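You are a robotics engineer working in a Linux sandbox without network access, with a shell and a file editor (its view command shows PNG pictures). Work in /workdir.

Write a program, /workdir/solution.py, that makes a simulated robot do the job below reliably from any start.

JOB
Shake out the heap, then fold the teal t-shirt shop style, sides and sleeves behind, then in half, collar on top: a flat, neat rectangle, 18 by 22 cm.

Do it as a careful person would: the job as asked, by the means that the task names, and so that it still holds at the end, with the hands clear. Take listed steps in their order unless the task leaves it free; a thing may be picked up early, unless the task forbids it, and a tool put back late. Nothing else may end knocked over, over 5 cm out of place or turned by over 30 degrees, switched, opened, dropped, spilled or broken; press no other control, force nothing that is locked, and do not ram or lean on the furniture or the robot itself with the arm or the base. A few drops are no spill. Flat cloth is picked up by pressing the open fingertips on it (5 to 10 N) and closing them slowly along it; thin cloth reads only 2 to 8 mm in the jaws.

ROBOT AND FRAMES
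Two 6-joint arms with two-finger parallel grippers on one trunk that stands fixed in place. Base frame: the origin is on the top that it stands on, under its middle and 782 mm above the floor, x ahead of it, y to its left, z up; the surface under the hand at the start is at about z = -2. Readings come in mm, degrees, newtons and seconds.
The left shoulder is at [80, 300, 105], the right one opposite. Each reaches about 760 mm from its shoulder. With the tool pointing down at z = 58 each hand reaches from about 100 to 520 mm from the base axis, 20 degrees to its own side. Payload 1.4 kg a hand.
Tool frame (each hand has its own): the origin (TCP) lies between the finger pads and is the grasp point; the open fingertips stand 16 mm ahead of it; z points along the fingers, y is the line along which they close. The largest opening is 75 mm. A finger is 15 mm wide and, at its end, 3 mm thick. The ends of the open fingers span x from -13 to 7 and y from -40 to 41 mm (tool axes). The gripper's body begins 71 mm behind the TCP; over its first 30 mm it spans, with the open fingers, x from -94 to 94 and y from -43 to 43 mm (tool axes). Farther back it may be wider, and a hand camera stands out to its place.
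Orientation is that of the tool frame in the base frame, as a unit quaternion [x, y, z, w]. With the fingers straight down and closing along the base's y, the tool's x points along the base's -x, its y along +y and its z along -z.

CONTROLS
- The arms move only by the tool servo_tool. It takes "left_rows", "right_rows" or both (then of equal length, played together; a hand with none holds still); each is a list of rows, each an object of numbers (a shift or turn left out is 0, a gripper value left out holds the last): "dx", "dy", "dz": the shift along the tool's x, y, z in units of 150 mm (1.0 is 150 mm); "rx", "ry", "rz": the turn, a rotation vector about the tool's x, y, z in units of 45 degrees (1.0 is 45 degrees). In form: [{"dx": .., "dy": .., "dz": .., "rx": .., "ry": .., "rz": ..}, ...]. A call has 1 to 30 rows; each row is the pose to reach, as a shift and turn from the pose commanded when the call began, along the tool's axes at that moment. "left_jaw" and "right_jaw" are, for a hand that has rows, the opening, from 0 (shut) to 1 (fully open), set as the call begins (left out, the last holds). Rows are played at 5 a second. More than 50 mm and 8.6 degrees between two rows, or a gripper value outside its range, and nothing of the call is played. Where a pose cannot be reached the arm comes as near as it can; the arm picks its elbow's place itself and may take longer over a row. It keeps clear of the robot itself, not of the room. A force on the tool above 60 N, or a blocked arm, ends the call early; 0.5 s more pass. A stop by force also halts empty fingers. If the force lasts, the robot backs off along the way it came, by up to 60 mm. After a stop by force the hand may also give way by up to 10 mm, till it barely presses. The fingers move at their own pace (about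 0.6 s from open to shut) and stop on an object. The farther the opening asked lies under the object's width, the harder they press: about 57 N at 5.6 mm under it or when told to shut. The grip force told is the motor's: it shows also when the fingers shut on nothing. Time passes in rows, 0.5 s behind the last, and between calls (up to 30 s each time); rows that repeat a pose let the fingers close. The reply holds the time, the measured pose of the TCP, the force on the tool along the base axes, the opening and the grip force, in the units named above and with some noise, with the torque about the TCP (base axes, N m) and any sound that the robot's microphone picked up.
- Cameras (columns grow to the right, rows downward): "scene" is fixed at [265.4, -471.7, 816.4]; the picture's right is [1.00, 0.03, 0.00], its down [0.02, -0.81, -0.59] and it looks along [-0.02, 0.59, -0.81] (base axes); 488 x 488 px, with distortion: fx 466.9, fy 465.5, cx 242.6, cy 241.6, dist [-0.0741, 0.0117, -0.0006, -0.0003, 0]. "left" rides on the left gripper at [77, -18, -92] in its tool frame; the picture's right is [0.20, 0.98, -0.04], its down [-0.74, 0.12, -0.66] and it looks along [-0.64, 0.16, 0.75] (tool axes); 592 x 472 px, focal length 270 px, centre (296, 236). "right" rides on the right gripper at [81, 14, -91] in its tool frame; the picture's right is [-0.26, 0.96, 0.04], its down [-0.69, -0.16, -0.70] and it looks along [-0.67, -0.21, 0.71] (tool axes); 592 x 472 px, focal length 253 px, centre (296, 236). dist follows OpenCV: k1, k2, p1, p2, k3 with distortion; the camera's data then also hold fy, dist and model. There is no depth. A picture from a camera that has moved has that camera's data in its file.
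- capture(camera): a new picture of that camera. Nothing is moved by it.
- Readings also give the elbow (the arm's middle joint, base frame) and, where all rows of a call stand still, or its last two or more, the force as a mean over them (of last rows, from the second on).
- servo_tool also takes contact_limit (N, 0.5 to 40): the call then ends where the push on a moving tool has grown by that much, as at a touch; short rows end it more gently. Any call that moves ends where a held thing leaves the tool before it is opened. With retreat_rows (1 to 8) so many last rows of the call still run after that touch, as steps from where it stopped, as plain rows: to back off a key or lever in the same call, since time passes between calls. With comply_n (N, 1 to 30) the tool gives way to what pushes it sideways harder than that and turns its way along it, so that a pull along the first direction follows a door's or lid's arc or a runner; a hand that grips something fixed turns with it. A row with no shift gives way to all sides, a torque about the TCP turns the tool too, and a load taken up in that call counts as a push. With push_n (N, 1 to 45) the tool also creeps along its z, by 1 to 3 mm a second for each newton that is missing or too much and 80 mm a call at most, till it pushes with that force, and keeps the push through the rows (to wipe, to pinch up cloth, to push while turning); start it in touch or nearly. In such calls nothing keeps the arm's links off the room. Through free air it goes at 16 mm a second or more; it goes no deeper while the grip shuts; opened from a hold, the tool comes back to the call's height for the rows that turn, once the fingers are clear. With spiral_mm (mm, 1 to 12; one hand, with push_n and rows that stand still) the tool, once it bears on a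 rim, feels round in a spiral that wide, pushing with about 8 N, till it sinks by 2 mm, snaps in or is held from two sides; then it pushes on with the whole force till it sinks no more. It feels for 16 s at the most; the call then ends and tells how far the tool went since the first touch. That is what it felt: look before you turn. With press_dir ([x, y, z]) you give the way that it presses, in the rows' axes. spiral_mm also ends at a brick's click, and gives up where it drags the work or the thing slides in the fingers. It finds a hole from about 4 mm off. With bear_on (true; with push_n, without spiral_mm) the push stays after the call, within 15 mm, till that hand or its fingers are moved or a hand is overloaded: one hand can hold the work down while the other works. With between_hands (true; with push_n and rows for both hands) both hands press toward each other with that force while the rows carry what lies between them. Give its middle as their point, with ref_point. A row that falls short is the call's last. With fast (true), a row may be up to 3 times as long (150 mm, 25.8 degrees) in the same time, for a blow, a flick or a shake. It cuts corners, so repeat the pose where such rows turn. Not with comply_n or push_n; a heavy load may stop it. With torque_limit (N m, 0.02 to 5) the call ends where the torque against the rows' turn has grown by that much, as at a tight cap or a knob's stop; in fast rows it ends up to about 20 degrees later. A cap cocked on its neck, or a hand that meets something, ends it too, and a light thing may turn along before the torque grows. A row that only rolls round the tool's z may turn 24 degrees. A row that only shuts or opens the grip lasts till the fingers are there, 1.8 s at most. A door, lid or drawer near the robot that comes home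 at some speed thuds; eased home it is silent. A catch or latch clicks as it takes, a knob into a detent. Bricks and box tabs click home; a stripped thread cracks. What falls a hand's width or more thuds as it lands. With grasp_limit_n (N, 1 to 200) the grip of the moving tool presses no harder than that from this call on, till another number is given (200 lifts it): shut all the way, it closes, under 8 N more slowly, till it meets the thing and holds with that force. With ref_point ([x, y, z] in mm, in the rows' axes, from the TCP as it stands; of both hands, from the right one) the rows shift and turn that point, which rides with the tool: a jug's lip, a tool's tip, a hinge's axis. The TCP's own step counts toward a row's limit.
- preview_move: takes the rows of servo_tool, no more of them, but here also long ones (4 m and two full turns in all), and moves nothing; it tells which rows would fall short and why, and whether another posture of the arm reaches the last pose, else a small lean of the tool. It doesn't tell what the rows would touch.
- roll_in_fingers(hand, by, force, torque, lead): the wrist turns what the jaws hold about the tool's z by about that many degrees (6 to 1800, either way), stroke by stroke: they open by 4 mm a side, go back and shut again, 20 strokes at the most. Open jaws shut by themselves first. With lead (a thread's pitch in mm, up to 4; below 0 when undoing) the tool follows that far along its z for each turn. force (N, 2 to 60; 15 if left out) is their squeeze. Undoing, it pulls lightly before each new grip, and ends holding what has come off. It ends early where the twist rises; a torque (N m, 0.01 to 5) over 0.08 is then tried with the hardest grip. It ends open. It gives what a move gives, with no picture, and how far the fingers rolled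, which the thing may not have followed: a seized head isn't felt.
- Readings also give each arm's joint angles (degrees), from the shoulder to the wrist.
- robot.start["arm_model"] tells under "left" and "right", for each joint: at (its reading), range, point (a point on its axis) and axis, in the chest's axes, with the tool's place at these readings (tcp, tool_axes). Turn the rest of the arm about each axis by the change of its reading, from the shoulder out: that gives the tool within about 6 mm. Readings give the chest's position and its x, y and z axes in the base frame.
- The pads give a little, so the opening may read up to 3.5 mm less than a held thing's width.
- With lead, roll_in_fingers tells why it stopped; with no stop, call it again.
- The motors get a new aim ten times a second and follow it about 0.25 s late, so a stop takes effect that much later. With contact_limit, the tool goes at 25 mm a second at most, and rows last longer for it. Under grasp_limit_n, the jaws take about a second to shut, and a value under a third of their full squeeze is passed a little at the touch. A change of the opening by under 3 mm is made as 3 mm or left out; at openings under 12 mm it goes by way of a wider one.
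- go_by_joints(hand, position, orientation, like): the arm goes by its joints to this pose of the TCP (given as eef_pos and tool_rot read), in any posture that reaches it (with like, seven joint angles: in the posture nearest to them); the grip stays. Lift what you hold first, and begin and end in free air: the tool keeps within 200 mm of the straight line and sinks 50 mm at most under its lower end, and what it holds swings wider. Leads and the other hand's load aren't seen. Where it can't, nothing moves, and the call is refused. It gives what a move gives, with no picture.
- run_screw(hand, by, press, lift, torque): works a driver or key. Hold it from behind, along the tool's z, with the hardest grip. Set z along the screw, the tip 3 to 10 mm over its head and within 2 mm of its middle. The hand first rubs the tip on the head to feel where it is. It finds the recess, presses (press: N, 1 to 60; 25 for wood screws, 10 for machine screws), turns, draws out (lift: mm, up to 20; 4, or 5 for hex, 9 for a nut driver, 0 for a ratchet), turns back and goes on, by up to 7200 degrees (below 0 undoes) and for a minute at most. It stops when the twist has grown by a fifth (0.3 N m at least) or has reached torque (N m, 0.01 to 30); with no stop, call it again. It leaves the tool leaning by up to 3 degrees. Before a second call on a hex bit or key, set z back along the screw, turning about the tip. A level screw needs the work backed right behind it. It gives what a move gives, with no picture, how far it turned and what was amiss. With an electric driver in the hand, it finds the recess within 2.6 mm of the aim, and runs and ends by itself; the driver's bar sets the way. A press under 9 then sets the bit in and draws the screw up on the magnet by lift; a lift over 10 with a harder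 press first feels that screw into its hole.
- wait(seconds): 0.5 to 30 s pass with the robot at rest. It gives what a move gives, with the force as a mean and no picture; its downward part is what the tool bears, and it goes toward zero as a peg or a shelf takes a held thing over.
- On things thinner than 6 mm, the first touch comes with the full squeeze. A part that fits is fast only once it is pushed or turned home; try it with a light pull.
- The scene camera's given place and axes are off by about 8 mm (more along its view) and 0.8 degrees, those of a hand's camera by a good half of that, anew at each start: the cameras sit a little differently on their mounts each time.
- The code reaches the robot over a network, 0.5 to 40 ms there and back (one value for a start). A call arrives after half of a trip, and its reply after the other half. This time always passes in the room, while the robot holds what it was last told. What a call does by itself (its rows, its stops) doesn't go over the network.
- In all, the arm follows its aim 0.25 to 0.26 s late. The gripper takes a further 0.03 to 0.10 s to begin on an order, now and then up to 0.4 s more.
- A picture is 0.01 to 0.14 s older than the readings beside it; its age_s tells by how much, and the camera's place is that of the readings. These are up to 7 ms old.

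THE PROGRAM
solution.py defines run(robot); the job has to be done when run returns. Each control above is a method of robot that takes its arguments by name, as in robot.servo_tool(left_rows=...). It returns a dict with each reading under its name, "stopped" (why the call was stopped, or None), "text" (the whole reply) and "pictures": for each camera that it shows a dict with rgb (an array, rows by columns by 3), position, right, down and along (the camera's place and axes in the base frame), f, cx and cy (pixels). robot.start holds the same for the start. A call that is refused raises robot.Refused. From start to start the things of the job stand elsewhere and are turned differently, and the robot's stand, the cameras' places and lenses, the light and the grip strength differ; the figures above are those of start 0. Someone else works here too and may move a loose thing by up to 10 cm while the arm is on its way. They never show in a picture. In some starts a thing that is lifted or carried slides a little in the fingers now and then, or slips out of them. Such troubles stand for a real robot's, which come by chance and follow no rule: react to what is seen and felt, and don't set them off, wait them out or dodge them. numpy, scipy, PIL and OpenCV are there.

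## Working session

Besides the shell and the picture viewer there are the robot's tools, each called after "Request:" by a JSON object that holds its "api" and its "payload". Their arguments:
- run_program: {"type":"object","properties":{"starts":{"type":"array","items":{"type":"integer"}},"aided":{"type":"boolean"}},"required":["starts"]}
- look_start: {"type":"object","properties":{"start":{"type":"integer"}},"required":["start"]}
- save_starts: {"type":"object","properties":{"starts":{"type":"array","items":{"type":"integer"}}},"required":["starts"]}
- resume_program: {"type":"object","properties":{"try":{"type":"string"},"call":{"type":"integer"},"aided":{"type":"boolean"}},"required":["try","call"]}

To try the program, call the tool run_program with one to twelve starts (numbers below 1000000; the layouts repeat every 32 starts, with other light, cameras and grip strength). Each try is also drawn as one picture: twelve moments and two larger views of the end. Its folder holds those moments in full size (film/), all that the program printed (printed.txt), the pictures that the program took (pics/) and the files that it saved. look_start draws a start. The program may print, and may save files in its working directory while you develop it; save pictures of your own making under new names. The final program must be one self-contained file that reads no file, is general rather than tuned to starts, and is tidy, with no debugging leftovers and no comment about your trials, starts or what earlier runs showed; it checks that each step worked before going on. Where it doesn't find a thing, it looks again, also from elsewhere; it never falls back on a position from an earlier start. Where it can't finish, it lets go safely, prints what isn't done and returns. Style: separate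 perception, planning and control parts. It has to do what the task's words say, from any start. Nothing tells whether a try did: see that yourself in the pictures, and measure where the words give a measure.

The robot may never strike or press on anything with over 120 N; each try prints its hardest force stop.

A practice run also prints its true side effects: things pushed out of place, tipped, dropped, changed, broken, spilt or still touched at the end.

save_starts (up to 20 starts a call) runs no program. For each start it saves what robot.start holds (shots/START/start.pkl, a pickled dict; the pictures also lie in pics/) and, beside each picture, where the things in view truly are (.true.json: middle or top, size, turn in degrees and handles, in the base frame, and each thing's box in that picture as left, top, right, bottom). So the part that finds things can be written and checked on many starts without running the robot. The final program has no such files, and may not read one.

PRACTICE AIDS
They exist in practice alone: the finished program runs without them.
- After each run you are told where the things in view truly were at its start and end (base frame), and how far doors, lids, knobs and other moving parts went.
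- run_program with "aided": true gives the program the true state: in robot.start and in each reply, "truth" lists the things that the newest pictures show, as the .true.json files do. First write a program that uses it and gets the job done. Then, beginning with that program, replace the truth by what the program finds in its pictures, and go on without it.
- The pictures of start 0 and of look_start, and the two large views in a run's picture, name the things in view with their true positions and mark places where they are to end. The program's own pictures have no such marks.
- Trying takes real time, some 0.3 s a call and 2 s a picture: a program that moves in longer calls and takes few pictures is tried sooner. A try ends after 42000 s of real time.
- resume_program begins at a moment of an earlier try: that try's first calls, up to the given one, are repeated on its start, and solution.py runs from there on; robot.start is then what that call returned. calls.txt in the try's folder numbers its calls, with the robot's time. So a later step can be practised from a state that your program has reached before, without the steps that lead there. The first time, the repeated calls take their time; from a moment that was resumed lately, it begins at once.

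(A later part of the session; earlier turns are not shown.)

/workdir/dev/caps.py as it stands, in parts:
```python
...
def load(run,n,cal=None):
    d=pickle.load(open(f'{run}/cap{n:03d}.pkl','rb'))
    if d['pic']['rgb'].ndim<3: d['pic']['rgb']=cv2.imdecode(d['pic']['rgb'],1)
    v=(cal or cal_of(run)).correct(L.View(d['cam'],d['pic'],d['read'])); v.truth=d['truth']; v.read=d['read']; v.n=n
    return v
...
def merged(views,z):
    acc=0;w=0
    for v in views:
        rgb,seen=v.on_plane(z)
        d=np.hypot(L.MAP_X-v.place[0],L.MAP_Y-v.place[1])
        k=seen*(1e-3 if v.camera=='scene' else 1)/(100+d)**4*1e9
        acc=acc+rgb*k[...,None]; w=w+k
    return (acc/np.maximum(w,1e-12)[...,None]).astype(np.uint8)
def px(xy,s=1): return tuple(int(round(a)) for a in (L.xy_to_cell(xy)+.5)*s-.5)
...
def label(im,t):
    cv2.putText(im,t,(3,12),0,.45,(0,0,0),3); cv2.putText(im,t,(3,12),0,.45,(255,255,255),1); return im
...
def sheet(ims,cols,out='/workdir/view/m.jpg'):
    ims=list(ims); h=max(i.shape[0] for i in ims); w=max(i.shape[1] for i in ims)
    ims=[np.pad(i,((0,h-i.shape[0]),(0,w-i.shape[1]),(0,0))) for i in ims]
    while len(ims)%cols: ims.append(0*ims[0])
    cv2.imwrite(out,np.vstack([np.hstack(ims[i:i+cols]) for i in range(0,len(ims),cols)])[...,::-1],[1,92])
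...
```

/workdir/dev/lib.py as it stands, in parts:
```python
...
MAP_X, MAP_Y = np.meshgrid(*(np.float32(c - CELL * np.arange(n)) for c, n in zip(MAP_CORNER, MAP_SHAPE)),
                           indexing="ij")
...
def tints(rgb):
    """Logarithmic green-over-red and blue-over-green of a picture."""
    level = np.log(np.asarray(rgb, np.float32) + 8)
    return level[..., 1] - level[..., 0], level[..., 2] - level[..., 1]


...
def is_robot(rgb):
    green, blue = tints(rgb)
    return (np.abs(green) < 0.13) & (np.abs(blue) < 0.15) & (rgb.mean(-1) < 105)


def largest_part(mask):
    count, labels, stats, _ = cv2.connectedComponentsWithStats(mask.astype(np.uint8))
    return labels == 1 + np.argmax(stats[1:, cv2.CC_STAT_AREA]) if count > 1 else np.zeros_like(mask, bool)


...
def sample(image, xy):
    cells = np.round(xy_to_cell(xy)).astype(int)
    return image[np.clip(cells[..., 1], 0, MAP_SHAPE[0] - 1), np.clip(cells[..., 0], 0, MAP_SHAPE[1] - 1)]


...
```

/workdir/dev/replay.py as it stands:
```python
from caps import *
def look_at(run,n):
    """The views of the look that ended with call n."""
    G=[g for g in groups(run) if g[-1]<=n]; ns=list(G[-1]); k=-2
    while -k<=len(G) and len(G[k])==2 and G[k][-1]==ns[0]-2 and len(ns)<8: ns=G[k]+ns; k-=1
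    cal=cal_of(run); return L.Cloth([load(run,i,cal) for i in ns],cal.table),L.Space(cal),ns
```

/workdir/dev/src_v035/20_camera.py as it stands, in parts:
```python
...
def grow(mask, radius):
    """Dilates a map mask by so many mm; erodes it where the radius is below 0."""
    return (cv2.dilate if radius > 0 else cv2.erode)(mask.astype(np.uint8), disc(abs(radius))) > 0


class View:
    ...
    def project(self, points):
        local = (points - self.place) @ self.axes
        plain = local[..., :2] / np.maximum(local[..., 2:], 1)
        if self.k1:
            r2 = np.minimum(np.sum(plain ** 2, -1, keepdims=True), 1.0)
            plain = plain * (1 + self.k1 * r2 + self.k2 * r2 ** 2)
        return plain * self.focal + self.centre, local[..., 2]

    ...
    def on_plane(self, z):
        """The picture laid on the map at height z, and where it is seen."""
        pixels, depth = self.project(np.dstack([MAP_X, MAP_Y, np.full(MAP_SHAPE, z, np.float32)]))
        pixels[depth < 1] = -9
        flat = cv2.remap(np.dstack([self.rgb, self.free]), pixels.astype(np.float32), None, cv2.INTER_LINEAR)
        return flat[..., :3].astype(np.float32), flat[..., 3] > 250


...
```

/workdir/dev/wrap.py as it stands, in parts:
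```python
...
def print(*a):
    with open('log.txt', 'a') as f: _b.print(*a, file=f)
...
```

```bash
cd /workdir; cat src/30_motion.py src/32_grips.py src/35_places.py
```

```text
# ======================================================================================================
# Planning: postures and paths
# ======================================================================================================

ARM_GAP, HOVER = 25.0, 70.0
ROW_SHIFT, ROW_TURN = 48.0, np.radians(8.3)
WRIST_GRID = np.radians(list(itertools.product(range(1, 86, 12), range(-45, 46, 15), range(-96, 97, 16))))
WRIST_NUDGES = np.radians(list(itertools.product(range(-9, 10, 3), repeat=3)))
Grip = collections.namedtuple("Grip", "xy axes")


def tool_axes(facing, lean=0.0):
    """Fingers down with the camera looking toward the heading `facing`, then swung out that way by `lean`."""
    return rz(facing) @ ry(np.pi - lean)


def posture(hand, degrees):
    return np.radians(degrees) * MIRROR[hand]


PARKED = {hand: posture(hand, (20, -25, 88, 85, 30, -100)) for hand in HANDS}


class Space:
    """Knows where the arms may be, and finds postures and paths there."""

    # Room that is left to things which stand on the table: round their footprints, and over the table.
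    STANDING_BERTH, STANDING_HEIGHT = 25.0, 70.0

    def __init__(self, calibration):
        self.arms = {hand: calibration.arm(hand) for hand in HANDS}
        self.table = calibration.table
        self.to_standing = np.full(MAP_SHAPE, np.inf)

    def margin(self, hand, q):
        """Least room from an arm to the table, things on it, the mast, the arms' feet, its own axis and the room's sides."""
        arm = self.arms[hand]
        balls = arm.balls(q)
        ahead, radii = balls[:FIRST_ARM_BALL], BALL_RADII[:FIRST_ARM_BALL]
        foot = np.vstack([balls[-6:-2], arm.base + UP * 20, arm.base + UP * 60])
        low = balls[:, 2] - BALL_RADII < 300
        return min((ahead[2:, 2] - radii[2:]).min() - self.table + 8,
                   (np.maximum(sample(self.to_standing, ahead) - self.STANDING_BERTH,
                               ahead[:, 2] - self.table - self.STANDING_HEIGHT) - radii).min(),
                   (norm(balls[:, :2]) - BALL_RADII - np.where(balls[:, 2] - BALL_RADII < 90, 66, 36)).min(),
                   (norm(ahead[:, None] - foot) - radii[:, None]).min() - 53,
                   *(norm((balls[0] - each.base)[:2]) - 150 for each in self.arms.values()),
                   (balls[WRIST_BALL] - arm.base)[:2] @ bearing(q[0]) - 55,
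                   385 - (np.abs(balls[low, 1]) + BALL_RADII[low]).max())

    def gap(self, joints):
        return gap_between(*(self.arms[hand].balls(joints[hand]) for hand in HANDS))

    def outward(self, hand, place):
        return heading(place[:2] - self.arms[hand].base[:2])

    def solve(self, hand, place, axes):
        q = self.arms[hand].solve(np.asarray(place, float), axes)
        return q if q is not None and self.margin(hand, q) > 0 else None

    def nearest(self, hand, place, axes):
        """Joints for a place, with the tool turned away from the wanted axes as little as the arm needs."""
        best = self.solve(hand, place, axes)
        if best is not None:
            return best
        wrists = WRIST_GRID
        for _ in range(2):
            joints, tools = self.arms[hand].solve_place(place, wrists)
            usable = allowed(joints)
            likeness = np.sum(tools[usable] * axes * [0.2, 0.4, 1.0], axis=(1, 2)) - 0.2 * joints[usable, 4] ** 2
            best = next((q for q in joints[usable][np.argsort(-likeness)[:800]] if self.margin(hand, q) > 0), None)
            if best is None:
                raise Setback("a place is out of reach")
            wrists = best[3:] + WRIST_NUDGES
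        return best

    def touching(self, xy, axes, height=0.0):
        """The TCP's place when the lowest part of the fingertips stands over xy, `height` above the table."""
        tips = FINGER_TIP @ axes.T
        lowest = np.average(tips, 0, np.exp(-tips[:, 2] / 3))
        return np.r_[xy - lowest[:2], self.table + height - tips[:, 2].min()]

    def over(self, hand, xy, axes, height):
        """Joints that put the fingertips over xy, with the tool as near to the wanted axes as may be."""
        for _ in range(2):
            q = self.nearest(hand, self.touching(np.asarray(xy, float), axes, height), axes)
            axes = self.arms[hand].pose(q)[1]
        return q

    def along(self, hand, grip, waypoint):
        return self.over(hand, waypoint[:2], rz(waypoint[3]) @ grip.axes, waypoint[2])

    def stations(self, grips, height):
        return {hand: self.over(hand, *grip, height) for hand, grip in grips.items()}

    def shifted(self, hand, q, shift):
        """Joints that move the TCP by a shift while the wrist stays as it is."""
        place, axes = self.arms[hand].pose(q)
        moved = self.arms[hand].solve_place(place + shift, q[None, 3:])[0][0]
        return moved if allowed(moved) else self.nearest(hand, place + shift, axes)

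    def pinches(self, hand, xy, closing, slack, leans):
        """Grips at xy whose jaws close within `slack` degrees of a line, with their costs."""
        for twist, lean in itertools.product(range(-90, 270, 15), leans):
            axes, skew = tool_axes(heading(closing) + np.radians(twist + 90), np.radians(lean)), abs(wrap(twist, 180))
            q = self.solve(hand, self.touching(xy, axes, -6), axes) if skew <= slack else None
            if q is not None and self.solve(hand, self.touching(xy, axes, 25), axes) is not None:
                yield np.radians(skew + 1.5 * abs(lean - 10)) + 0.25 * q[5] ** 2, Grip(xy, axes)

    def path(self, start, goal, straight=True, pace=1.0):
        """Rows of joints for both arms from start to goal; with `straight` the TCPs keep to lines."""
        def between(hand, s):
            q = start[hand] + s * (goal[hand] - start[hand])
            if straight and s < 1:
                a, b = ends[hand]
                on_line = self.arms[hand].solve_place(a + s * (b - a), q[None, 3:])[0][0]
                return on_line if allowed(on_line) else q
            return q

        def strain(hand, rows):
            poses = [NOMINAL[hand].pose(q) for q in rows]
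            return max(max(norm(b[0] - a[0]) / (ROW_SHIFT * pace), turn_between(a[1], b[1]) / (ROW_TURN * max(pace, 1)))
                       for a, b in zip(poses, poses[1:]))

        ends = {hand: [self.arms[hand].pose(q[hand])[0] for q in (start, goal)] for hand in goal}
        count = 1
        while count < 200:
            rows = {hand: [between(hand, k / count) for k in range(1, count + 1)] for hand in goal}
            worst = max(strain(hand, [start[hand]] + rows[hand]) for hand in goal)
            if worst <= 1:
                return [{**start, **{hand: rows[hand][k] for hand in goal}} for k in range(count)]
            count = max(count + 1, int(count * worst))
        if straight:
            return self.path(start, goal, False, pace)
        raise Setback("no path was found")

    def is_clear(self, start, rows):
        """Whether rows keep their distances, or at least come no nearer than the start is."""
        least_gap = min(ARM_GAP, self.gap(start) - 3)
        least = {hand: min(0.0, self.margin(hand, start[hand])) - 6 for hand in HANDS}
        return all(self.gap(row) > least_gap and all(self.margin(hand, row[hand]) > least[hand] for hand in HANDS)
                   for row in rows)

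    def detour(self, start, goal, straight, pace, depth=3):
        """A path that is bent, where an arm would be cramped on it, by turning the tool."""
        rows = self.path(start, goal, straight, pace)
        room = [min(self.margin(hand, row[hand]) for hand in goal) for row in rows[:-1]]
        if depth and min(room, default=0) < -4:
            with contextlib.suppress(Setback):
                worst = rows[np.argmin(room)]
                via = {hand: self.nearest(hand, *self.arms[hand].pose(worst[hand])) for hand in goal}
                return (self.detour(start, via, straight, pace, depth - 1)
                        + self.detour({**start, **via}, goal, straight, pace, depth - 1))
        return rows

    def route(self, start, stations, straight=True, pace=1.0):
        rows = []
        for goal in stations:
            rows += self.detour(rows[-1] if rows else start, goal, straight, pace)
        return rows

    def passage(self, start, goal):
        """Rows that take empty hands through free air: together or in turn, and round by stand-offs where need be."""
        def stand_off(joints):
            return {hand: joints[hand] + random.random(6) * (PARKED[hand] - joints[hand]) for hand in goal}

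        def height(joints, hand):
            return self.arms[hand].pose(joints[hand])[0][2]

        random = np.random.default_rng(0)
        floor = {hand: min(height(start, hand), height(goal, hand), 130) - 12 for hand in goal}
        for stations in [[goal], [PARKED, goal]] + [[stand_off(start), stand_off(goal), goal] for _ in range(40)]:
            for turns in ([goal], *itertools.permutations([hand] for hand in goal)):
                rows = self.route(start, [{hand: station[hand] for hand in hands} for hands in turns for station in stations],
                                  False, 2)
                if self.is_clear(start, rows) and all(height(row, hand) > floor[hand] for row in rows for hand in goal):
                    return rows
        raise Setback("the way is not clear")


# ======================================================================================================
# Planning: grips
# ======================================================================================================

MOST_TURN, MOST_TWIST = np.radians(97), np.radians(45)
NARROW, WIDE, EASY_REACH = 26.0, 44.0, 360.0
LEANS = np.array([-30, -20, -10, 0, 10, 20, 30, 38, 45])
# What a hand is to do: its path, the line along which its jaws should close, by how many degrees they may
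# miss that line, how far they open, and by how many degrees the hand may lean.
Track = collections.namedtuple("Track", "path closing slack opening leans", defaults=[90, NARROW, LEANS])


def waypoints(places, heights, yaws=0.0):
    """Rows of a path: the fingertips' place, their height over the table, and the hand's turn."""
    return np.c_[places, np.broadcast_to(heights, len(places)), np.broadcast_to(yaws, len(places))]


def is_uncrossed(tracks):
    return abs(wrap(heading(tracks["left"].path[0] - tracks["right"].path[0]) - np.pi / 2)) < MOST_TURN


def assignments(tracks):
    """The ways to give one or two tracks to the hands, the more natural one first."""
    tracks = sorted(tracks, key=lambda track: -track.path[0, 1])
    if len(tracks) == 1:
        reach = {hand: norm(tracks[0].path[:, :2] - NOMINAL[hand].base[:2]) for hand in HANDS}
        return [{hand: tracks[0]} for hand in sorted(HANDS, key=lambda hand: np.abs(reach[hand] - EASY_REACH).max())]
    return filter(is_uncrossed, (dict(zip(HANDS, order)) for order in (tracks, tracks[::-1])))


def grips_for(space, ground, hand, track):
    """Grips at the start of a track, with costs that grow where the hand has to twist on the way."""
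    for cost, grip in space.pinches(hand, track.path[0, :2], track.closing, track.slack, track.leans):
        if ground.is_bare(grip.xy + np.outer([-0.5, 0.5], grip.axes[:2, 1]) * track.opening):
            with contextlib.suppress(Setback):
                reached = space.arms[hand].pose(space.along(hand, grip, track.path[-1]))[1]
                twist = turn_between(reached, rz(track.path[-1, 3]) @ grip.axes)
                if twist < MOST_TWIST:
                    yield cost + 2 * twist, grip


def grip_choices(space, ground, tracks):
    """Grips for the hands in `tracks` with which the arms keep apart along their paths, best first."""
    @functools.cache
    def sweep(hand, k):
        grip, path = options[hand][k][1], tracks[hand].path
        with contextlib.suppress(Setback):
            return [space.arms[hand].balls(space.along(hand, grip, point))
                    for point in (path[-1], np.r_[grip.xy, HOVER, 0], *path[:-1:5])]
        return None

    options = {hand: list(grips_for(space, ground, hand, track)) for hand, track in tracks.items()}
    costs = functools.reduce(np.add.outer, (np.array([cost for cost, _ in found]) for found in options.values()))
    for choice in zip(*np.unravel_index(np.argsort(costs, None), costs.shape)) if costs.size else ():
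        sweeps = list(map(sweep, tracks, choice))
        if all(sweeps) and (len(sweeps) == 1 or all(gap_between(a, b) > ARM_GAP + 3 for a, b in zip(*sweeps))):
            yield {hand: options[hand][k][1] for hand, k in zip(tracks, choice)}


# ======================================================================================================
# Planning: where the shirt is laid
# ======================================================================================================

HEADINGS = np.arange(-180, 180, 5)
GRID_ROWS = np.array(list(itertools.product(HEADINGS, range(220, 441, 10), range(-90, 211, 10))), float)
GRID = Layout(GRID_ROWS[:, 1:], np.radians(GRID_ROWS[:, 0]))
SHAKE_SPOT = np.array([310.0, 20.0])


def excess(value, limit, tolerance):
    return np.maximum((value - limit) / tolerance, 0) ** 2


def jointly(*costs):
    return np.sqrt(sum(cost ** 2 for cost in costs))


def best_layouts(costs):
    """From costs over the grid, the cheapest layout of each heading with its cost."""
    for rows in np.split(np.arange(len(costs)), len(HEADINGS)):
        k = rows[costs[rows].argmin()]
        yield costs[k], Layout(GRID.middle[k], GRID.hemward[k])


def cheapest(items, count=None):
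    """The things of (cost, thing) pairs in the order of their costs."""
    return [thing for _, thing in sorted(items, key=lambda item: item[0])[:count]]


class Ground:
    """Rates how badly places and layouts suit lying cloth, a pinch or a passing hand; 1 is about the limit."""

    def __init__(self, cloth):
        self.to_others = distance_to(cloth.others) - distance_to(~cloth.others)
        self.to_standing = distance_to(cloth.standing)
        to_mast = np.hypot(MAP_X, MAP_Y)
        self.roomy_side = 1 if np.sum(MAP_Y[cloth.others]) <= 0 else -1
        reach = {hand: np.hypot(MAP_X - arm.base[0], MAP_Y - arm.base[1]) for hand, arm in NOMINAL.items()}
        self.lying = (excess(to_mast, 95, -30) + sum(excess(r, 125, -45) for r in reach.values())
                      + excess(MAP_X, 570, 60) + excess(MAP_X, 70, -50) + excess(np.abs(MAP_Y), 350, 35)
                      + excess(self.to_standing, 55, -25))
        self.passing, self.pinch = {}, {}
        for hand, arm in NOMINAL.items():
            past_mast = (arm.base[0] * SIDE[hand] * -MAP_Y + abs(arm.base[1]) * MAP_X) / np.maximum(reach[hand], 1)
            self.passing[hand] = jointly(excess(reach[hand], 235, -60), excess(reach[hand], 450, 230),
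                                         excess(reach[OTHER[hand]], 230, -110), excess(to_mast, 200, -100),
                                         excess(past_mast, 150, -80), excess(np.abs(MAP_Y), 260, 70),
                                         excess(self.to_standing, 110, -25))
            self.pinch[hand] = jointly(self.passing[hand], excess(reach[hand], 480, 150), excess(self.to_others, 80, -52))

    def is_bare(self, fingers):
        return sample(self.to_others, fingers).min() > 15

    def covered(self, points, layouts=GRID):
        """A measure of how much of a shape lies on other things."""
        return np.mean([np.maximum(25 - sample(self.to_others, layouts.place(point)), 0) for point in points], 0) / 12

    @staticmethod
    def worst(image, points, layouts=GRID):
        return np.max([sample(image, layouts.place(point)) for point in points], 0)

    @staticmethod
    def pair(images, points, layouts=GRID):
        """The cost of the left hand at the first point of the pattern while the right hand is at the second."""
        places = dict(zip(HANDS, map(layouts.place, points)))
        costs = [sample(images[hand], places[hand]) for hand in HANDS]
        outs = {hand: places[hand] - NOMINAL[hand].base[:2] for hand in HANDS}
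        for hand, other in OTHER.items():
            wrist = places[other] - 80 * outs[other] / norm(outs[other])[..., None] - NOMINAL[hand].base[:2]
            way, length = outs[hand].T / norm(outs[hand]), norm(outs[hand]) - 80
            aside, beyond = -SIDE[hand] * np.sum(wrist.T * across(way), 0), np.sum(wrist.T * way, 0) - length
            costs.append(excess(np.where(beyond > 0, np.hypot(aside, beyond), aside), 240, -150))
        return jointly(*costs)


class Hold:
    """Both hands carry the shirt. The hold's frame has x forward and the left hand on its y axis."""

    def __init__(self, space, grips, cloth_middle):
        self.space, self.grips = space, grips
        line = grips["left"].xy - grips["right"].xy
        self.middle, self.span = grips["right"].xy + line / 2, norm(line)
        self.turn = wrap(heading(line) - np.pi / 2)
        self.axes = {hand: rz(-self.turn) @ grips[hand].axes for hand in HANDS}
        self.cloth_side = np.sign((cloth_middle - self.middle) @ bearing(self.turn))

    def at(self, middle, height, turn=0.0, slack=0.0, flip=0.0):
        """Joints of both arms. With `flip` 1 the jaws' line is mirrored, as when the shirt is turned over."""
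        sideways = across(bearing(turn)) * (self.span - slack) / 2
        for apart in np.radians([0, 8, 16, 24, 32]):
            joints = {hand: self.space.over(hand, middle + SIDE[hand] * sideways, rz(turn) @ rx(-SIDE[hand] * apart)
                                            @ rz(-2 * flip * wrap(heading(axes[:, 1]), np.pi / 2)) @ axes, height)
                      for hand, axes in self.axes.items()}
            if self.space.gap(joints) > ARM_GAP + 3:
                return joints
        raise Setback("the arms would meet")

    def flips(self, lay):
        return float(self.cloth_side == lay.sense)

    def aloft(self, lay, ahead=0.0, slack=10.0):
        """Where the shirt hangs free to be shaken."""
        return self.at(SHAKE_SPOT + (ahead, 0), max(lay.depth + 80, 430), 0.0, slack, self.flips(lay) / 2)

    def lifting(self, lay):
        return [self.at(self.middle + share * (SHAKE_SPOT - self.middle), height, (1 - share) * self.turn, 10 * share,
                        share * self.flips(lay) / 2) for share, height in ((0.2, 70), (0.5, 160), (0.8, 280))] + [self.aloft(lay)]

    def shaking(self, lay):
        fore, back, rest = (self.aloft(lay, ahead) for ahead in (55, -55, 0))
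        return [fore, fore, back, back] * 3 + [rest] * 3

    def widen(self, lay, by=15.0):
        """Widens the hold, if the shirt can still be shaken then."""
        self.span += by
        with contextlib.suppress(Setback):
            if self.span < 540 and self.shaking(lay):
                return True
        self.span -= by
        return False

    def can_lift(self, lay):
        with contextlib.suppress(Setback):
            start = self.space.stations(self.grips, 10)
            return self.space.is_clear(start, self.space.route(start, self.lifting(lay) + self.shaking(lay)[:3]))
        return False

    def way_down(self, lay):
        """Rows from aloft to the start of a lay, those of the lay, and whether it swings; None if there is no way."""
        with contextlib.suppress(Setback):
            space, start = self.space, self.aloft(lay)
            first, swing, rest = lay.legs(self)
            lead, rows = space.route(start, [first]), space.route(first, swing, pace=3)
            rows += space.route(rows[-1] if rows else first, rest)
            if space.is_clear(start, lead + rows):
                return lead, rows, bool(swing)
        return None


class Lay:
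    """The path that lays a hanging shirt down: it ends with the hold's middle at `end`, going along `way`."""

    # Rows of a swing, as (ahead of its turning point, above the height at which the shirt just touches).
    SWING = np.array([(230, 75), (115, 75), (0, 65), (0, 45), (15, -35), (55, -150), (110, -235)])
    HELD_BORDER = 22.0

    def __init__(self, layout, held, shape):
        left, right = layout.place(held)
        self.layout, self.end, self.turn = layout, (left + right) / 2, wrap(heading(left - right) - np.pi / 2)
        ahead = (layout.place(shape) - self.end) @ bearing(self.turn)
        self.sense = -np.sign(ahead.mean())
        self.way, self.depth = self.sense * bearing(self.turn), np.abs(ahead).max()
        self.end = self.end - self.HELD_BORDER * self.way

    def legs(self, hold):
        """The station to start from, those of the swing (none where there is room to drag), and the slow ones."""
        def station(back, height, share=0.5):
            return hold.at(self.end - back * self.way, height, self.turn, flip=share * hold.flips(self))

        landing = [station(75, 50, 1), station(0, 10, 1)]
        for back in np.arange(self.depth + 20, self.depth - 150, -15):
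            try:
                if back >= self.depth - 10:
                    return (station(back, self.depth + 45), [],
                            [station(back - 10, self.depth - 10), station(back / 2, self.depth / 2 - 15)] + landing)
                swing = [station(back - ahead, self.depth + above * min(1, self.depth / 425))
                         for ahead, above in self.SWING]
                return swing[0], swing[1:], landing
            except Setback:
                continue
        raise Setback("there is no room to lay the shirt down")
```

```bash
cd /workdir; cat src/38_choice.py
```

```text
# ======================================================================================================
# Planning: where to take the shirt in order to spread it
# ======================================================================================================

SHOULDER_HOLD = NECK_SIDE + 0.7 * (SHOULDER_END - NECK_SIDE)
# Edges by which the open shirt can be held: the points in the left and right hand, and how untidily it then falls.
Edge = collections.namedtuple("Edge", "name points roughness")
EDGES = (Edge("hem", np.array([HEM_CORNER, HEM_CORNER * OTHER_SIDE]), 0.5),
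         Edge("shoulders", np.array([SHOULDER_HOLD, SHOULDER_HOLD * OTHER_SIDE]), 0.0),
         Edge("side", np.array([HEM_CORNER, SHOULDER_END]), 4.0),
         Edge("side", np.array([SHOULDER_END, HEM_CORNER]), 4.0))
Move = collections.namedtuple("Move", "name grips lays")


def crossing_cost(held, layouts=GRID):
    """Grows where the left and the right hand, at two points of the pattern, come to stand one behind the other."""
    turn = wrap(heading(((held[0] - held[1]) @ layouts.axes).T) - np.pi / 2)
    return excess(np.abs(np.degrees(turn)), 72, 14)


def laying_cost(ground, held, shape):
    """The cost, over the grid, of laying down a shape that hangs from two of its points."""
    forward = -across(unit(held[0] - held[1]))
    depth = max((shape - held[0]) @ forward, key=abs)
    is_away, turn = depth < 0, heading((forward @ GRID.axes).T)
    hands = [ground.pair(ground.passing, held + share * depth * forward) for share in (0, 0.88)]
    return (jointly(ground.worst(ground.lying, shape), *hands) * 1.5 + 0.3 * turn ** 2
            + 0.6 * is_away + (2.5 if is_away else 0.3) * ground.covered(shape))


class Outlook:
    """For each way to hold the open shirt, the lays that lead soonest to a layout in which it can be folded.

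    `mirror` (1, -1) tells whether an edge's points are mirrored as seen from above; `face` is 1 for face down.
    """

    def __init__(self, ground):
        self.points = {(k, mirror): edge.points * (mirror, 1) for k, edge in enumerate(EDGES) for mirror in (1, -1)}
        self.put = {way: laying_cost(ground, points, PATTERN_EDGE[::10]) for way, points in self.points.items()}
        self.ready, self.onward = folding_cost(ground), {1: np.inf, -1: np.inf}
        take = {way: 1 + 0.15 * EDGES[way[0]].roughness + crossing_cost(points)
                + np.expm1(2.5 * np.minimum(ground.pair(ground.pinch, points), 3)) for way, points in self.points.items()}
        for _ in range(3):
            self.onward = {face: np.min([take[way] + self.value(way, face) for way in take], 0) for face in (1, -1)}

    def _costs(self, way, face):
        k, mirror = way
        for flip in (1, -1):
            rest = self.onward[face * flip]
            if face * flip == 1:
                rest = np.minimum(rest, 2 * self.ready + EDGES[k].roughness)
            yield self.points[k, mirror * flip], self.put[k, mirror * flip] + rest

    def value(self, way, face):
        return min(costs.min() for _, costs in self._costs(way, face))

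    def lays(self, way, face):
        found = [(cost, (layout, held)) for held, costs in self._costs(way, face) for cost, layout in best_layouts(costs)]
        return [Lay(layout, held, PATTERN) for layout, held in cheapest(found, 10)]


class Spreader:
    """Chooses the next way to take and lay the shirt, from what is seen of it and the moves made before."""

    def __init__(self, space, cloth, history=(), last_held=()):
        self.space, self.cloth, self.history, self.last_held = space, cloth, history, last_held
        self.ground, self.match = Ground(cloth), Match(cloth)

    def moves(self):
        """All feasible moves, the most promising first."""
        yield from self._pattern_moves()
        by_ends = self._by_tips("ends", self.cloth.ends(), 270)
        if "end" in self.history[-1:] and self.cloth.area < 0.42 * PATTERN_AREA:
            yield from by_ends
        if len(self.last_held) == 2 or self.cloth.area > 0.42 * PATTERN_AREA:
            for tips in self._neighbouring_corners():
                yield from self._by_tips("corners", tips, 410)
        if "end" in self.history[-1:]:
            yield from by_ends
        yield from self._draws()

    def _repeats(self, name):
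        return len(list(itertools.takewhile(name.__eq__, reversed(self.history)))) ** 2

    def _track(self, tip):
        inward = self.cloth.inward(tip)
        return Track(waypoints([tip + 14 * inward], 0), across(inward), opening=WIDE)

    def _novelty(self, xy):
        """How far places lie from the line along which the shirt was held last."""
        if not self.last_held:
            return np.full(np.shape(xy)[:-1], 100.0)
        return cKDTree(np.linspace(self.last_held[0], self.last_held[-1], 40)).query(xy)[0]

    def _draws(self):
        """One-handed lifts by the place that hung lowest, or else by one that is easy to get at."""
        outline = self.cloth.outline
        merit = self._novelty(outline) if self.last_held else -0.3 * norm(outline - SHAKE_SPOT)
        costs = {hand: 60 * sample(self.ground.pinch[hand], outline) - merit for hand in HANDS}
        tried = {hand: [] for hand in HANDS}
        for _, k, hand in sorted((costs[hand][k], k, hand) for hand in HANDS for k in range(len(outline))):
            if all(norm(outline[k] - xy) > 30 for xy in tried[hand]):
                tried[hand].append(outline[k])
                for grips in itertools.islice(grip_choices(self.space, self.ground, {hand: self._track(outline[k])}), 1):
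                    yield Move("end" if self.last_held else "heap", grips, [])

    def _neighbouring_corners(self):
        """Pairs of sharp corners, not both held before, with about a hem's length of straight edge between them."""
        pairs, edge = [], cKDTree(self.cloth.outline)
        hull = cv2.convexHull(self.cloth.outline.astype(np.float32))
        corners = [(tip, angle) for tip, angle in self.cloth.corners() if cv2.pointPolygonTest(hull, tuple(tip), True) < 8]
        for (a, angle_a), (b, angle_b) in itertools.combinations(corners, 2):
            novelty = self._novelty(np.array([a, b])).max()
            if 170 < norm(a - b) < 400 and novelty > 45:
                bulge = edge.query(np.linspace(a, b, 20))[0].mean()
                pairs.append((angle_a + angle_b + bulge / 15 + abs(norm(a - b) - 300) / 120 - novelty / 150, (a, b)))
        return cheapest(pairs, 4)

    def _by_tips(self, name, tips, depth):
        ground, half = self.ground, norm(tips[0] - tips[1]) / 2 + 20
        shape = np.array([(-half, 0), (half, 0), (100, depth), (-100, depth)])
        costs = laying_cost(ground, shape[:2], evenly(shape, 40)) + ground.pair(ground.pinch, shape[:2])
        if depth < 300:
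            costs = costs + ground.worst(np.minimum(*ground.pinch.values()), shape[2:])
        lays = [Lay(layout, shape[:2], shape) for layout in cheapest(best_layouts(costs), 8)]
        moves = (move for tracks in assignments(map(self._track, tips)) for move in self._held(name, tracks, lays))
        yield from itertools.islice(moves, 1)

    def _pattern_moves(self):
        """Holds by hem, shoulders or a side, where the shirt's shape shows them."""
        match, options = self.match, []
        if not (match.is_open or match.hem_shows()):
            return
        outlook, face = Outlook(self.ground), -1 if match.face_up else 1
        only_top_is_untidy = face == 1 and match.hem_is_neat() and match.flaw() < 45
        for way, points in outlook.points.items():
            edge = EDGES[way[0]]
            tips = [match.edge_at(point, point[1] == 0) for point in points]
            miss = norm(match.layout.place(points) - tips).max()
            leeway = 30 if edge.name == "hem" else 60 if edge.name == "shoulders" and self._repeats("hem") else 12
            if miss < 90 + leeway and (match.is_open or edge.name == "hem"):
                cost = (outlook.value(way, face) + 0.15 * edge.roughness + max(miss - 10, 0) / leeway
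                        + 0.5 * crossing_cost(points, match.layout) + 0.7 * self._repeats(edge.name))
                if edge.name == "hem":
                    cost += 3 * self._repeats("hem") - 2 * only_top_is_untidy
                options.append((cost, (edge.name, way, tips)))
        for name, way, tips in cheapest(options):
            tracks = {hand: track._replace(closing=across(track.closing)) if point[1] > 0 else track
                      for hand, track, point in zip(HANDS, map(self._track, tips), outlook.points[way])}
            if is_uncrossed(tracks):
                yield from self._held(name, tracks, outlook.lays(way, face))

    def _held(self, name, tracks, lays):
        """The move, if there is one, that takes the shirt with both hands and makes one of the lays."""
        for grips in itertools.islice(grip_choices(self.space, self.ground, tracks), 0, 9, 4):
            hold = Hold(self.space, grips, self.cloth.middle)
            for k, lay in enumerate(lays if hold.can_lift(lays[0]) else ()):
                if hold.way_down(lay):
                    yield Move(name, grips, lays[k:])
                    return
```

```bash
cd /workdir/dev; ls ../shots | tr '\n' ' '; ls ../shots/10 ../shots/10/pics; cat > t.py <<'E'
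from replay import *
import json
ims=[]
for run in sorted(glob.glob('/workdir/runs/042_*')+glob.glob('/workdir/runs/035_*')):
    k=int(run.split('start')[1]); 
    fs=glob.glob('/workdir/shots/%d/**/*scene.true.json'%(k%32),recursive=True)
    b=None
    if fs:
        T=json.load(open(fs[0])); T=T if isinstance(T,list) else T.get('things',T)
        b=[t for t in T if 'bowl' in t['name']]
    ns=[int(l.split()[1]) for l in open(run+'/log.txt') if l.startswith('LOOK')]
    C=look_at(run,ns[0])[0]; m=L.largest_part(C.standing)
    print(k,'x %.0f..%.0f y %.0f..%.0f'%(L.MAP_X[m].min(),L.MAP_X[m].max(),L.MAP_Y[m].min(),L.MAP_Y[m].max()) if m.any() else None,{a:v for a,v in b[0].items() if a not in('name','box')} if b else None)
E
python3 t.py
```

```text
0 1 10 11 12 13 14 15 16 17 18 19 2 20 21 22 23 24 25 26 27 28 29 3 30 31 4 5 6 7 8 9 ../shots/10:
pics
start.pkl

../shots/10/pics:
000_left.json
000_left.png
000_left.true.json
000_right.json
000_right.png
000_right.true.json
000_scene.json
000_scene.png
000_scene.true.json
128 x 746..780 y 82..118 {'centre': [726.0, 133.0, 23.0], 'size': [100.0, 95.0, 51.0], 'yaw': 103.0, 'tilt': 0, 'foot_top_z': [-2.0, 49.0]}
131 None None
132 x 750..780 y 214..246 {'centre': [722.0, 194.0, 23.0], 'size': [100.0, 95.0, 51.0], 'yaw': 152.0, 'tilt': 0, 'foot_top_z': [-2.0, 49.0]}
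134 x 652..728 y 198..240 {'centre': [649.0, 182.0, 19.0], 'size': [100.0, 95.0, 51.0], 'yaw': 117.0, 'tilt': 0, 'foot_top_z': [-6.0, 45.0]}
136 x 762..780 y 18..46 {'centre': [736.0, 49.0, 24.0], 'size': [100.0, 95.0, 51.0], 'yaw': 72.0, 'tilt': 0, 'foot_top_z': [-2.0, 49.0]}
137 x 694..768 y 60..118 {'centre': [682.0, 70.0, 21.0], 'size': [100.0, 95.0, 51.0], 'yaw': 54.0, 'tilt': 0, 'foot_top_z': [-5.0, 46.0]}
141 None None
145 x 636..720 y 136..180 {'centre': [644.0, 130.0, 18.0], 'size': [100.0, 95.0, 51.0], 'yaw': 130.0, 'tilt': 0, 'foot_top_z': [-8.0, 43.0]}
148 x 716..766 y 8..36 {'centre': [681.0, -3.0, 25.0], 'size': [100.0, 95.0, 51.0], 'yaw': 139.0, 'tilt': 0, 'foot_top_z': [0.0, 51.0]}
152 x 762..780 y 106..138 {'centre': [744.0, 93.0, 22.0], 'size': [100.0, 95.0, 51.0], 'yaw': 34.0, 'tilt': 0, 'foot_top_z': [-4.0, 47.0]}
153 None {'centre': [777.0, 175.0, 24.0], 'size': [100.0, 95.0, 51.0], 'yaw': 65.0, 'tilt': 0, 'foot_top_z': [-2.0, 49.0]}
155 x 742..780 y 66..104 {'centre': [733.0, 117.0, 17.0], 'size': [100.0, 95.0, 51.0], 'yaw': 82.0, 'tilt': 0, 'foot_top_z': [-9.0, 42.0]}
161 None {'centre': [761.0, 119.0, 22.0], 'size': [100.0, 95.0, 51.0], 'yaw': 103.0, 'tilt': 0, 'foot_top_z': [-4.0, 47.0]}
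162 None {'centre': [799.0, 189.0, 19.0], 'size': [100.0, 95.0, 51.0], 'yaw': 99.0, 'tilt': 0, 'foot_top_z': [-6.0, 45.0]}
165 x 744..770 y 62..90 {'centre': [715.0, 52.0, 22.0], 'size': [100.0, 95.0, 51.0], 'yaw': 136.0, 'tilt': 0, 'foot_top_z': [-4.0, 47.0]}
167 x 720..780 y 280..334 {'centre': [716.0, 269.0, 24.0], 'size': [100.0, 95.0, 51.0], 'yaw': 49.0, 'tilt': 0, 'foot_top_z': [-2.0, 49.0]}
170 x 690..740 y 120..160 {'centre': [666.0, 114.0, 25.0], 'size': [100.0, 95.0, 51.0], 'yaw': 114.0, 'tilt': 0, 'foot_top_z': [-1.0, 50.0]}
171 x 730..780 y 212..246 {'centre': [710.0, 191.0, 20.0], 'size': [100.0, 95.0, 51.0], 'yaw': 146.0, 'tilt': 0, 'foot_top_z': [-6.0, 45.0]}
172 x 730..780 y 32..80 {'centre': [704.0, 41.0, 22.0], 'size': [100.0, 95.0, 51.0], 'yaw': 86.0, 'tilt': 0, 'foot_top_z': [-4.0, 48.0]}
174 None {'centre': [775.0, 125.0, 25.0], 'size': [100.0, 95.0, 51.0], 'yaw': 67.0, 'tilt': 0, 'foot_top_z': [0.0, 51.0]}
175 None None
176 x 768..780 y 282..300 {'centre': [743.0, 243.0, 19.0], 'size': [100.0, 95.0, 51.0], 'yaw': 57.0, 'tilt': 0, 'foot_top_z': [-7.0, 44.0]}
178 x 772..780 y 134..150 {'centre': [760.0, 115.0, 20.0], 'size': [100.0, 95.0, 51.0], 'yaw': 43.0, 'tilt': 0, 'foot_top_z': [-5.0, 46.0]}
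182 x 640..712 y 102..204 None
```

```bash
cd /workdir/dev; sed -n 1,200p caps.py | head -60; cat > t.py <<'E'
from replay import *
ims=[]
for r,c in (('042_start170',(666,114)),('035_start145',(644,130)),('035_start148',(681,-3)),('042_start171',(710,191))):
    run='/workdir/runs/'+r
    ns=[int(l.split()[1]) for l in open(run+'/log.txt') if l.startswith('LOOK')]
    C,S,_=look_at(run,ns[0]); g=np.linspace(130,-130,260); X,Y=np.meshgrid(c[0]+g,c[1]+g,indexing='ij')
    for v in C.views[:4]:
        p,d=v.project(np.dstack([X,Y,0*X+S.table+4])); p[d<1]=-9
        f=cv2.remap(v.rgb,p.astype(np.float32),None,cv2.INTER_LINEAR); print(r,f[150,130],f[140,130],f[130,130],f[175,130],f[230,130]); cv2.circle(f,(130,130),50,(255,0,0),1); ims.append(f)
    m=np.dstack([L.sample(C.others,np.dstack([X,Y])),L.sample(C.looks,np.dstack([X,Y]))/4,L.sample(C.standing,np.dstack([X,Y]))]); ims.append((255*np.clip(m,0,1)).astype(np.uint8))
sheet(ims,5)
E
python3 t.py; grep -n "MAP_\|CELL" ../src/20_camera.py | head
```

```text
import sys,pickle,glob,os,re; sys.path.insert(0,'/workdir/dev')
import numpy as np, cv2
import lib as L
np.set_printoptions(precision=1,suppress=True,linewidth=200)
def cal_of(run):
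    c=L.Calibration()
    if os.path.exists(run+'/cal.npy'): c.values=np.load(run+'/cal.npy')
    return c
def load(run,n,cal=None):
    d=pickle.load(open(f'{run}/cap{n:03d}.pkl','rb'))
    if d['pic']['rgb'].ndim<3: d['pic']['rgb']=cv2.imdecode(d['pic']['rgb'],1)
    v=(cal or cal_of(run)).correct(L.View(d['cam'],d['pic'],d['read'])); v.truth=d['truth']; v.read=d['read']; v.n=n
    return v
def numbers(run): return sorted(int(f[-7:-4]) for f in glob.glob(run+'/cap*.pkl'))
def groups(run):
    g=[]
    for n in numbers(run):
        if g and g[-1][-1]==n-1: g[-1].append(n)
        else: g.append([n])
    return g
def merged(views,z):
    acc=0;w=0
    for v in views:
        rgb,seen=v.on_plane(z)
        d=np.hypot(L.MAP_X-v.place[0],L.MAP_Y-v.place[1])
        k=seen*(1e-3 if v.camera=='scene' else 1)/(100+d)**4*1e9
        acc=acc+rgb*k[...,None]; w=w+k
    return (acc/np.maximum(w,1e-12)[...,None]).astype(np.uint8)
def px(xy,s=1): return tuple(int(round(a)) for a in (L.xy_to_cell(xy)+.5)*s-.5)
def draw_truth(im,t,s=1):
    if not t: return
    for p,c in zip(t['own_corners']+[t['neck']],[(255,0,0),(255,0,0),(255,255,0),(255,255,0),(255,0,255)]): cv2.circle(im,px(p,s),3,c,1)
def label(im,t):
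    cv2.putText(im,t,(3,12),0,.45,(0,0,0),3); cv2.putText(im,t,(3,12),0,.45,(255,255,255),1); return im
def crop(im,s=1,x=(660,60),y=(400,-340)):
    a=px([x[0],y[0]],s); b=px([x[1],y[1]],s); return np.ascontiguousarray(im[a[1]:b[1],a[0]:b[0]])
def sheet(ims,cols,out='/workdir/view/m.jpg'):
    ims=list(ims); h=max(i.shape[0] for i in ims); w=max(i.shape[1] for i in ims)
    ims=[np.pad(i,((0,h-i.shape[0]),(0,w-i.shape[1]),(0,0))) for i in ims]
    while len(ims)%cols: ims.append(0*ims[0])
    cv2.imwrite(out,np.vstack([np.hstack(ims[i:i+cols]) for i in range(0,len(ims),cols)])[...,::-1],[1,92])
if __name__=='__main__':
    # caps.py cols scale run:groupindex[,groupindex] ...
    cols=int(sys.argv[1]); s=float(sys.argv[2]); ims=[]
    for a in sys.argv[3:]:
        pat,gs=a.split(':')
        for run in sorted(glob.glob('/workdir/runs/'+pat)):
            G=groups(run); cal=cal_of(run)
            for g in (range(4,len(G)) if gs=='all' else map(int,gs.split(','))):
                if g>=len(G): continue
                V=[load(run,n,cal) for n in G[g]]
                im=cv2.resize(merged(V,cal.table+4),None,fx=s,fy=s,interpolation=cv2.INTER_CUBIC if s>1 else cv2.INTER_AREA)
                draw_truth(im,V[0].truth,s); ims.append(label(crop(im,s),run.split('start')[-1]+' #%d'%G[g][0]))
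    sheet(ims,cols)
if os.path.exists('/workdir/view/m.jpg') and os.path.basename(sys.argv[0]) in ('looks.py','zoom.py','grips.py','sleeves.py','t.py'): os.remove('/workdir/view/m.jpg')
042_start170 [106  82  53] [92 83 63] [145 157 156] [130  88  44] [183 131  74]
042_start170 [108  78  52] [85 69 54] [104 113 121] [122  77  36] [176 113  62]
042_start170 [109  98  82] [12  7 10] [17  4  6] [124  86  44] [168 119  70]
042_start170 [0 0 0] [0 0 0] [0 0 0] [0 0 0] [0 0 0]
035_start145 [132 107  77] [133 138 148] [19 28 43] [137  96  58] [182 131  90]
035_start145 [122  93  76] [113  99 102] [107 126 165] [155 102  68] [200 134  96]
035_start145 [56 67 79] [3 2 8] [ 7  5 16] [132  94  61] [166 120  84]
035_start145 [0 0 0] [0 0 0] [0 0 0] [0 0 0] [0 0 0]
035_start148 [114  83  50] [77 61 49] [164 166 183] [189 131  99] [255 192 158]
035_start148 [133  98  61] [123  95  65] [ 76  91 124] [208 147 100] [234 174 132]
035_start148 [0 0 0] [0 0 0] [0 0 0] [0 0 0] [0 0 0]
035_start148 [0 0 0] [0 0 0] [0 0 0] [0 0 0] [0 0 0]
042_start171 [71 52 35] [63 51 43] [65 62 61] [85 60 35] [138 105  74]
042_start171 [84 67 42] [81 73 63] [76 78 83] [107  82  52] [179 146 104]
042_start171 [90 70 49] [88 91 97] [2 3 6] [86 62 38] [137 106  77]
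042_start171 [0 0 0] [0 0 0] [0 0 0] [0 0 0] [0 0 0]
5:CELL, MAP_CORNER, MAP_SHAPE = 2.0, np.array([780.0, 560.0]), (410, 530)
6:MAP_X, MAP_Y = np.meshgrid(*(np.float32(c - CELL * np.arange(n)) for c, n in zip(MAP_CORNER, MAP_SHAPE)),
12:    return MAP_CORNER - CELL * np.asarray(cells, float)[..., ::-1]
16:    return ((MAP_CORNER - np.asarray(xy, float)[..., :2]) / CELL)[..., ::-1]
20:    size = 2 * int(round(radius / CELL)) + 1
80:        pixels, depth = self.project(np.dstack([MAP_X, MAP_Y, np.full(MAP_SHAPE, z, np.float32)]))
90:    valid = grow(seen & bare & (np.abs(MAP_Y) < 440) & (MAP_X < 680), -4).astype(np.float32)
105:    for i, j in itertools.product(*(range(half, n - half, 24) for n in MAP_SHAPE)):
```

View /workdir/view/m.jpg

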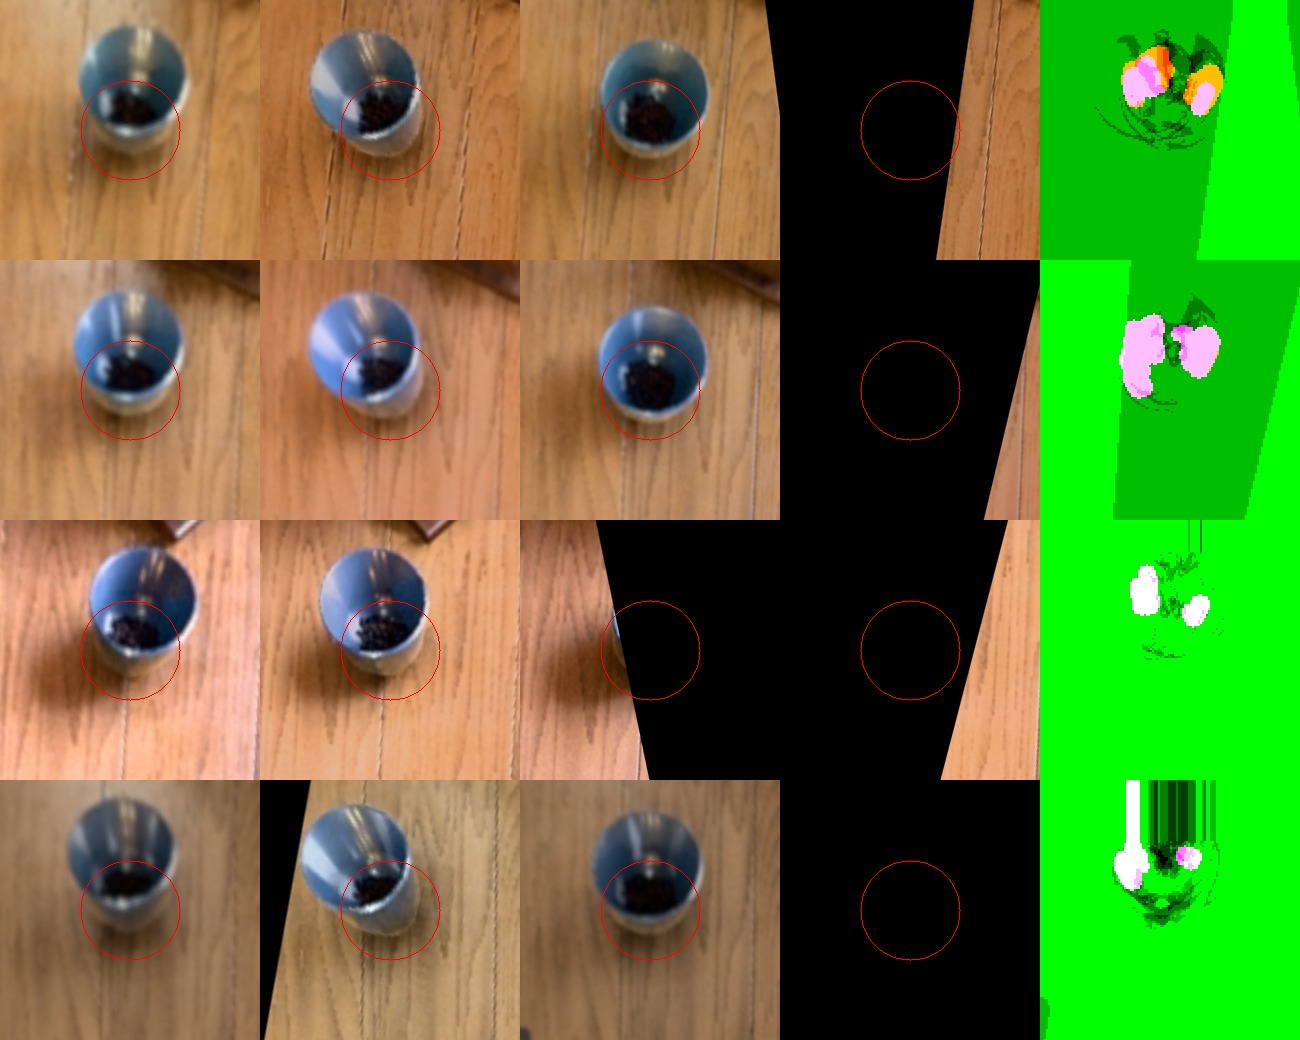

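```bash
cd /workdir/dev; sed -n 1,86p ../src/20_camera.py; cat > t.py <<'E'
from replay import *
import json
ims=[]
def standing(C,table):
    layers=[(rgb, seen & ~L.is_robot(rgb)) for rgb, seen in (v.on_plane(table+50) for v in C.views)]
    def test(rgb):
        g,b=L.tints(rgb); return (b>0.04)&(g+b>0.1)
    votes=sum((test(rgb)&seen).astype(int) for rgb,seen in layers); looks=sum(seen.astype(int) for _,seen in layers)
    m=(votes>0.6*looks)&(votes>1)&~L.grow(C.mask,40)
    m=L.grow(L.grow(m,4),-4)
    return L.grow(L.grow(L.grow(m,-8),48),-40)
for run in sorted(glob.glob('/workdir/runs/042_*')+glob.glob('/workdir/runs/035_*')):
    k=int(run.split('start')[1]); 
    fs=glob.glob('/workdir/shots/%d/**/*.true.json'%(k%32),recursive=True)
    b=[]
    for f in fs:
        T=json.load(open(f)); T=T if isinstance(T,list) else T.get('things',T)
        b+=[t for t in T if 'bowl' in t['name'] and 'centre' in t]
    ns=[int(l.split()[1]) for l in open(run+'/log.txt') if l.startswith('LOOK')]
    C,S,_=look_at(run,ns[5]); m=standing(C,S.table)
    im=merged(C.views,S.table+50); im[m&~L.grow(m,-4)]=(255,0,255); im[C.standing&~L.grow(C.standing,-4)]=(255,255,0)
    if b: cv2.circle(im,px(b[0]['centre']),25,(255,0,0),1)
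    ims.append(label(cv2.resize(im[:,60:480],None,fx=.62,fy=.62,interpolation=cv2.INTER_AREA),str(k)))
sheet(ims,6)
E
python3 t.py
```

```text
# ======================================================================================================
# Perception: cameras and their calibration on the table's grain
# ======================================================================================================

CELL, MAP_CORNER, MAP_SHAPE = 2.0, np.array([780.0, 560.0]), (410, 530)
MAP_X, MAP_Y = np.meshgrid(*(np.float32(c - CELL * np.arange(n)) for c, n in zip(MAP_CORNER, MAP_SHAPE)),
                           indexing="ij")
SPHERE = np.array([unit(np.array(c) - 1) for c in np.ndindex(3, 3, 3)])


def cell_to_xy(cells):
    return MAP_CORNER - CELL * np.asarray(cells, float)[..., ::-1]


def xy_to_cell(xy):
    return ((MAP_CORNER - np.asarray(xy, float)[..., :2]) / CELL)[..., ::-1]


def disc(radius):
    size = 2 * int(round(radius / CELL)) + 1
    return cv2.getStructuringElement(cv2.MORPH_ELLIPSE, (size, size))


def grow(mask, radius):
    """Dilates a map mask by so many mm; erodes it where the radius is below 0."""
    return (cv2.dilate if radius > 0 else cv2.erode)(mask.astype(np.uint8), disc(abs(radius))) > 0


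class View:
    """One picture with its camera's model and the pixels that the robot does not hide."""

    def __init__(self, camera, picture, reading):
        self.camera = camera
        self.rgb = np.ascontiguousarray(picture["rgb"])
        self.focal = np.array([picture["f"], picture.get("fy", picture["f"])])
        self.centre = np.array([picture["cx"], picture["cy"]])
        self.k1, self.k2 = picture.get("dist", (0.0, 0.0))[:2]
        axes = np.array([picture["right"], picture["down"], picture["along"]]).T
        self.given = np.array(picture["position"], float), Rotation.from_matrix(axes).as_matrix()
        self.place, self.axes = self.given
        self.joints = {hand: NOMINAL[hand].read(reading) for hand in HANDS}
        self.free = np.full(self.rgb.shape[:2], 255, np.uint8)
        for solid in self._robot_solids(reading):
            pixels, depth = self.project(solid)
            if np.sum(depth > 5) > 2:
                outline = cv2.convexHull(np.clip(pixels[depth > 5], -9000, 9000).astype(np.int32))
                cv2.fillConvexPoly(self.free, outline, 0)

    def _robot_solids(self, reading):
        yield UP * 30 + 62 * SPHERE
        yield np.vstack([UP * z + 30 * SPHERE for z in (60, 300)])
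        for hand, arm in NOMINAL.items():
            first = FIRST_ARM_BALL if hand == self.camera else 0
            for centre, radius in zip(arm.balls(self.joints[hand])[first:], BALL_RADII[first:]):
                yield centre + radius * SPHERE
            yield np.vstack([arm.base + UP * z + 45 * SPHERE for z in (30, 70)])
        if self.camera in HANDS:
            tcp, axes = NOMINAL[self.camera].pose(self.joints[self.camera])
            finger = np.array([(x, y, z) for xs, ys, z in (((-14, 11), (-5, 8), 20), ((-70, -10), (-5, 30), -46),
                                                           ((-70, -10), (-5, 30), -70)) for x in xs for y in ys], float)
            finger[:, 1] += reading[self.camera + "_width"] / 2
            body = np.array(list(itertools.product((-85, -8), (-55, 55), (-60, -125))))
            for solid in (finger, finger * [1, -1, 1], body):
                yield tcp + solid @ axes.T

    def project(self, points):
        local = (points - self.place) @ self.axes
        plain = local[..., :2] / np.maximum(local[..., 2:], 1)
        if self.k1:
            r2 = np.minimum(np.sum(plain ** 2, -1, keepdims=True), 1.0)
            plain = plain * (1 + self.k1 * r2 + self.k2 * r2 ** 2)
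        return plain * self.focal + self.centre, local[..., 2]

    def rays_to(self, xy, z):
        """Directions, in the camera's frame, toward points of a level plane."""
        return (np.c_[xy, np.full(len(xy), z)] - self.place) @ self.axes

    def on_plane(self, z):
        """The picture laid on the map at height z, and where it is seen."""
        pixels, depth = self.project(np.dstack([MAP_X, MAP_Y, np.full(MAP_SHAPE, z, np.float32)]))
        pixels[depth < 1] = -9
        flat = cv2.remap(np.dstack([self.rgb, self.free]), pixels.astype(np.float32), None, cv2.INTER_LINEAR)
        return flat[..., :3].astype(np.float32), flat[..., 3] > 250


def grain(view, z):
```

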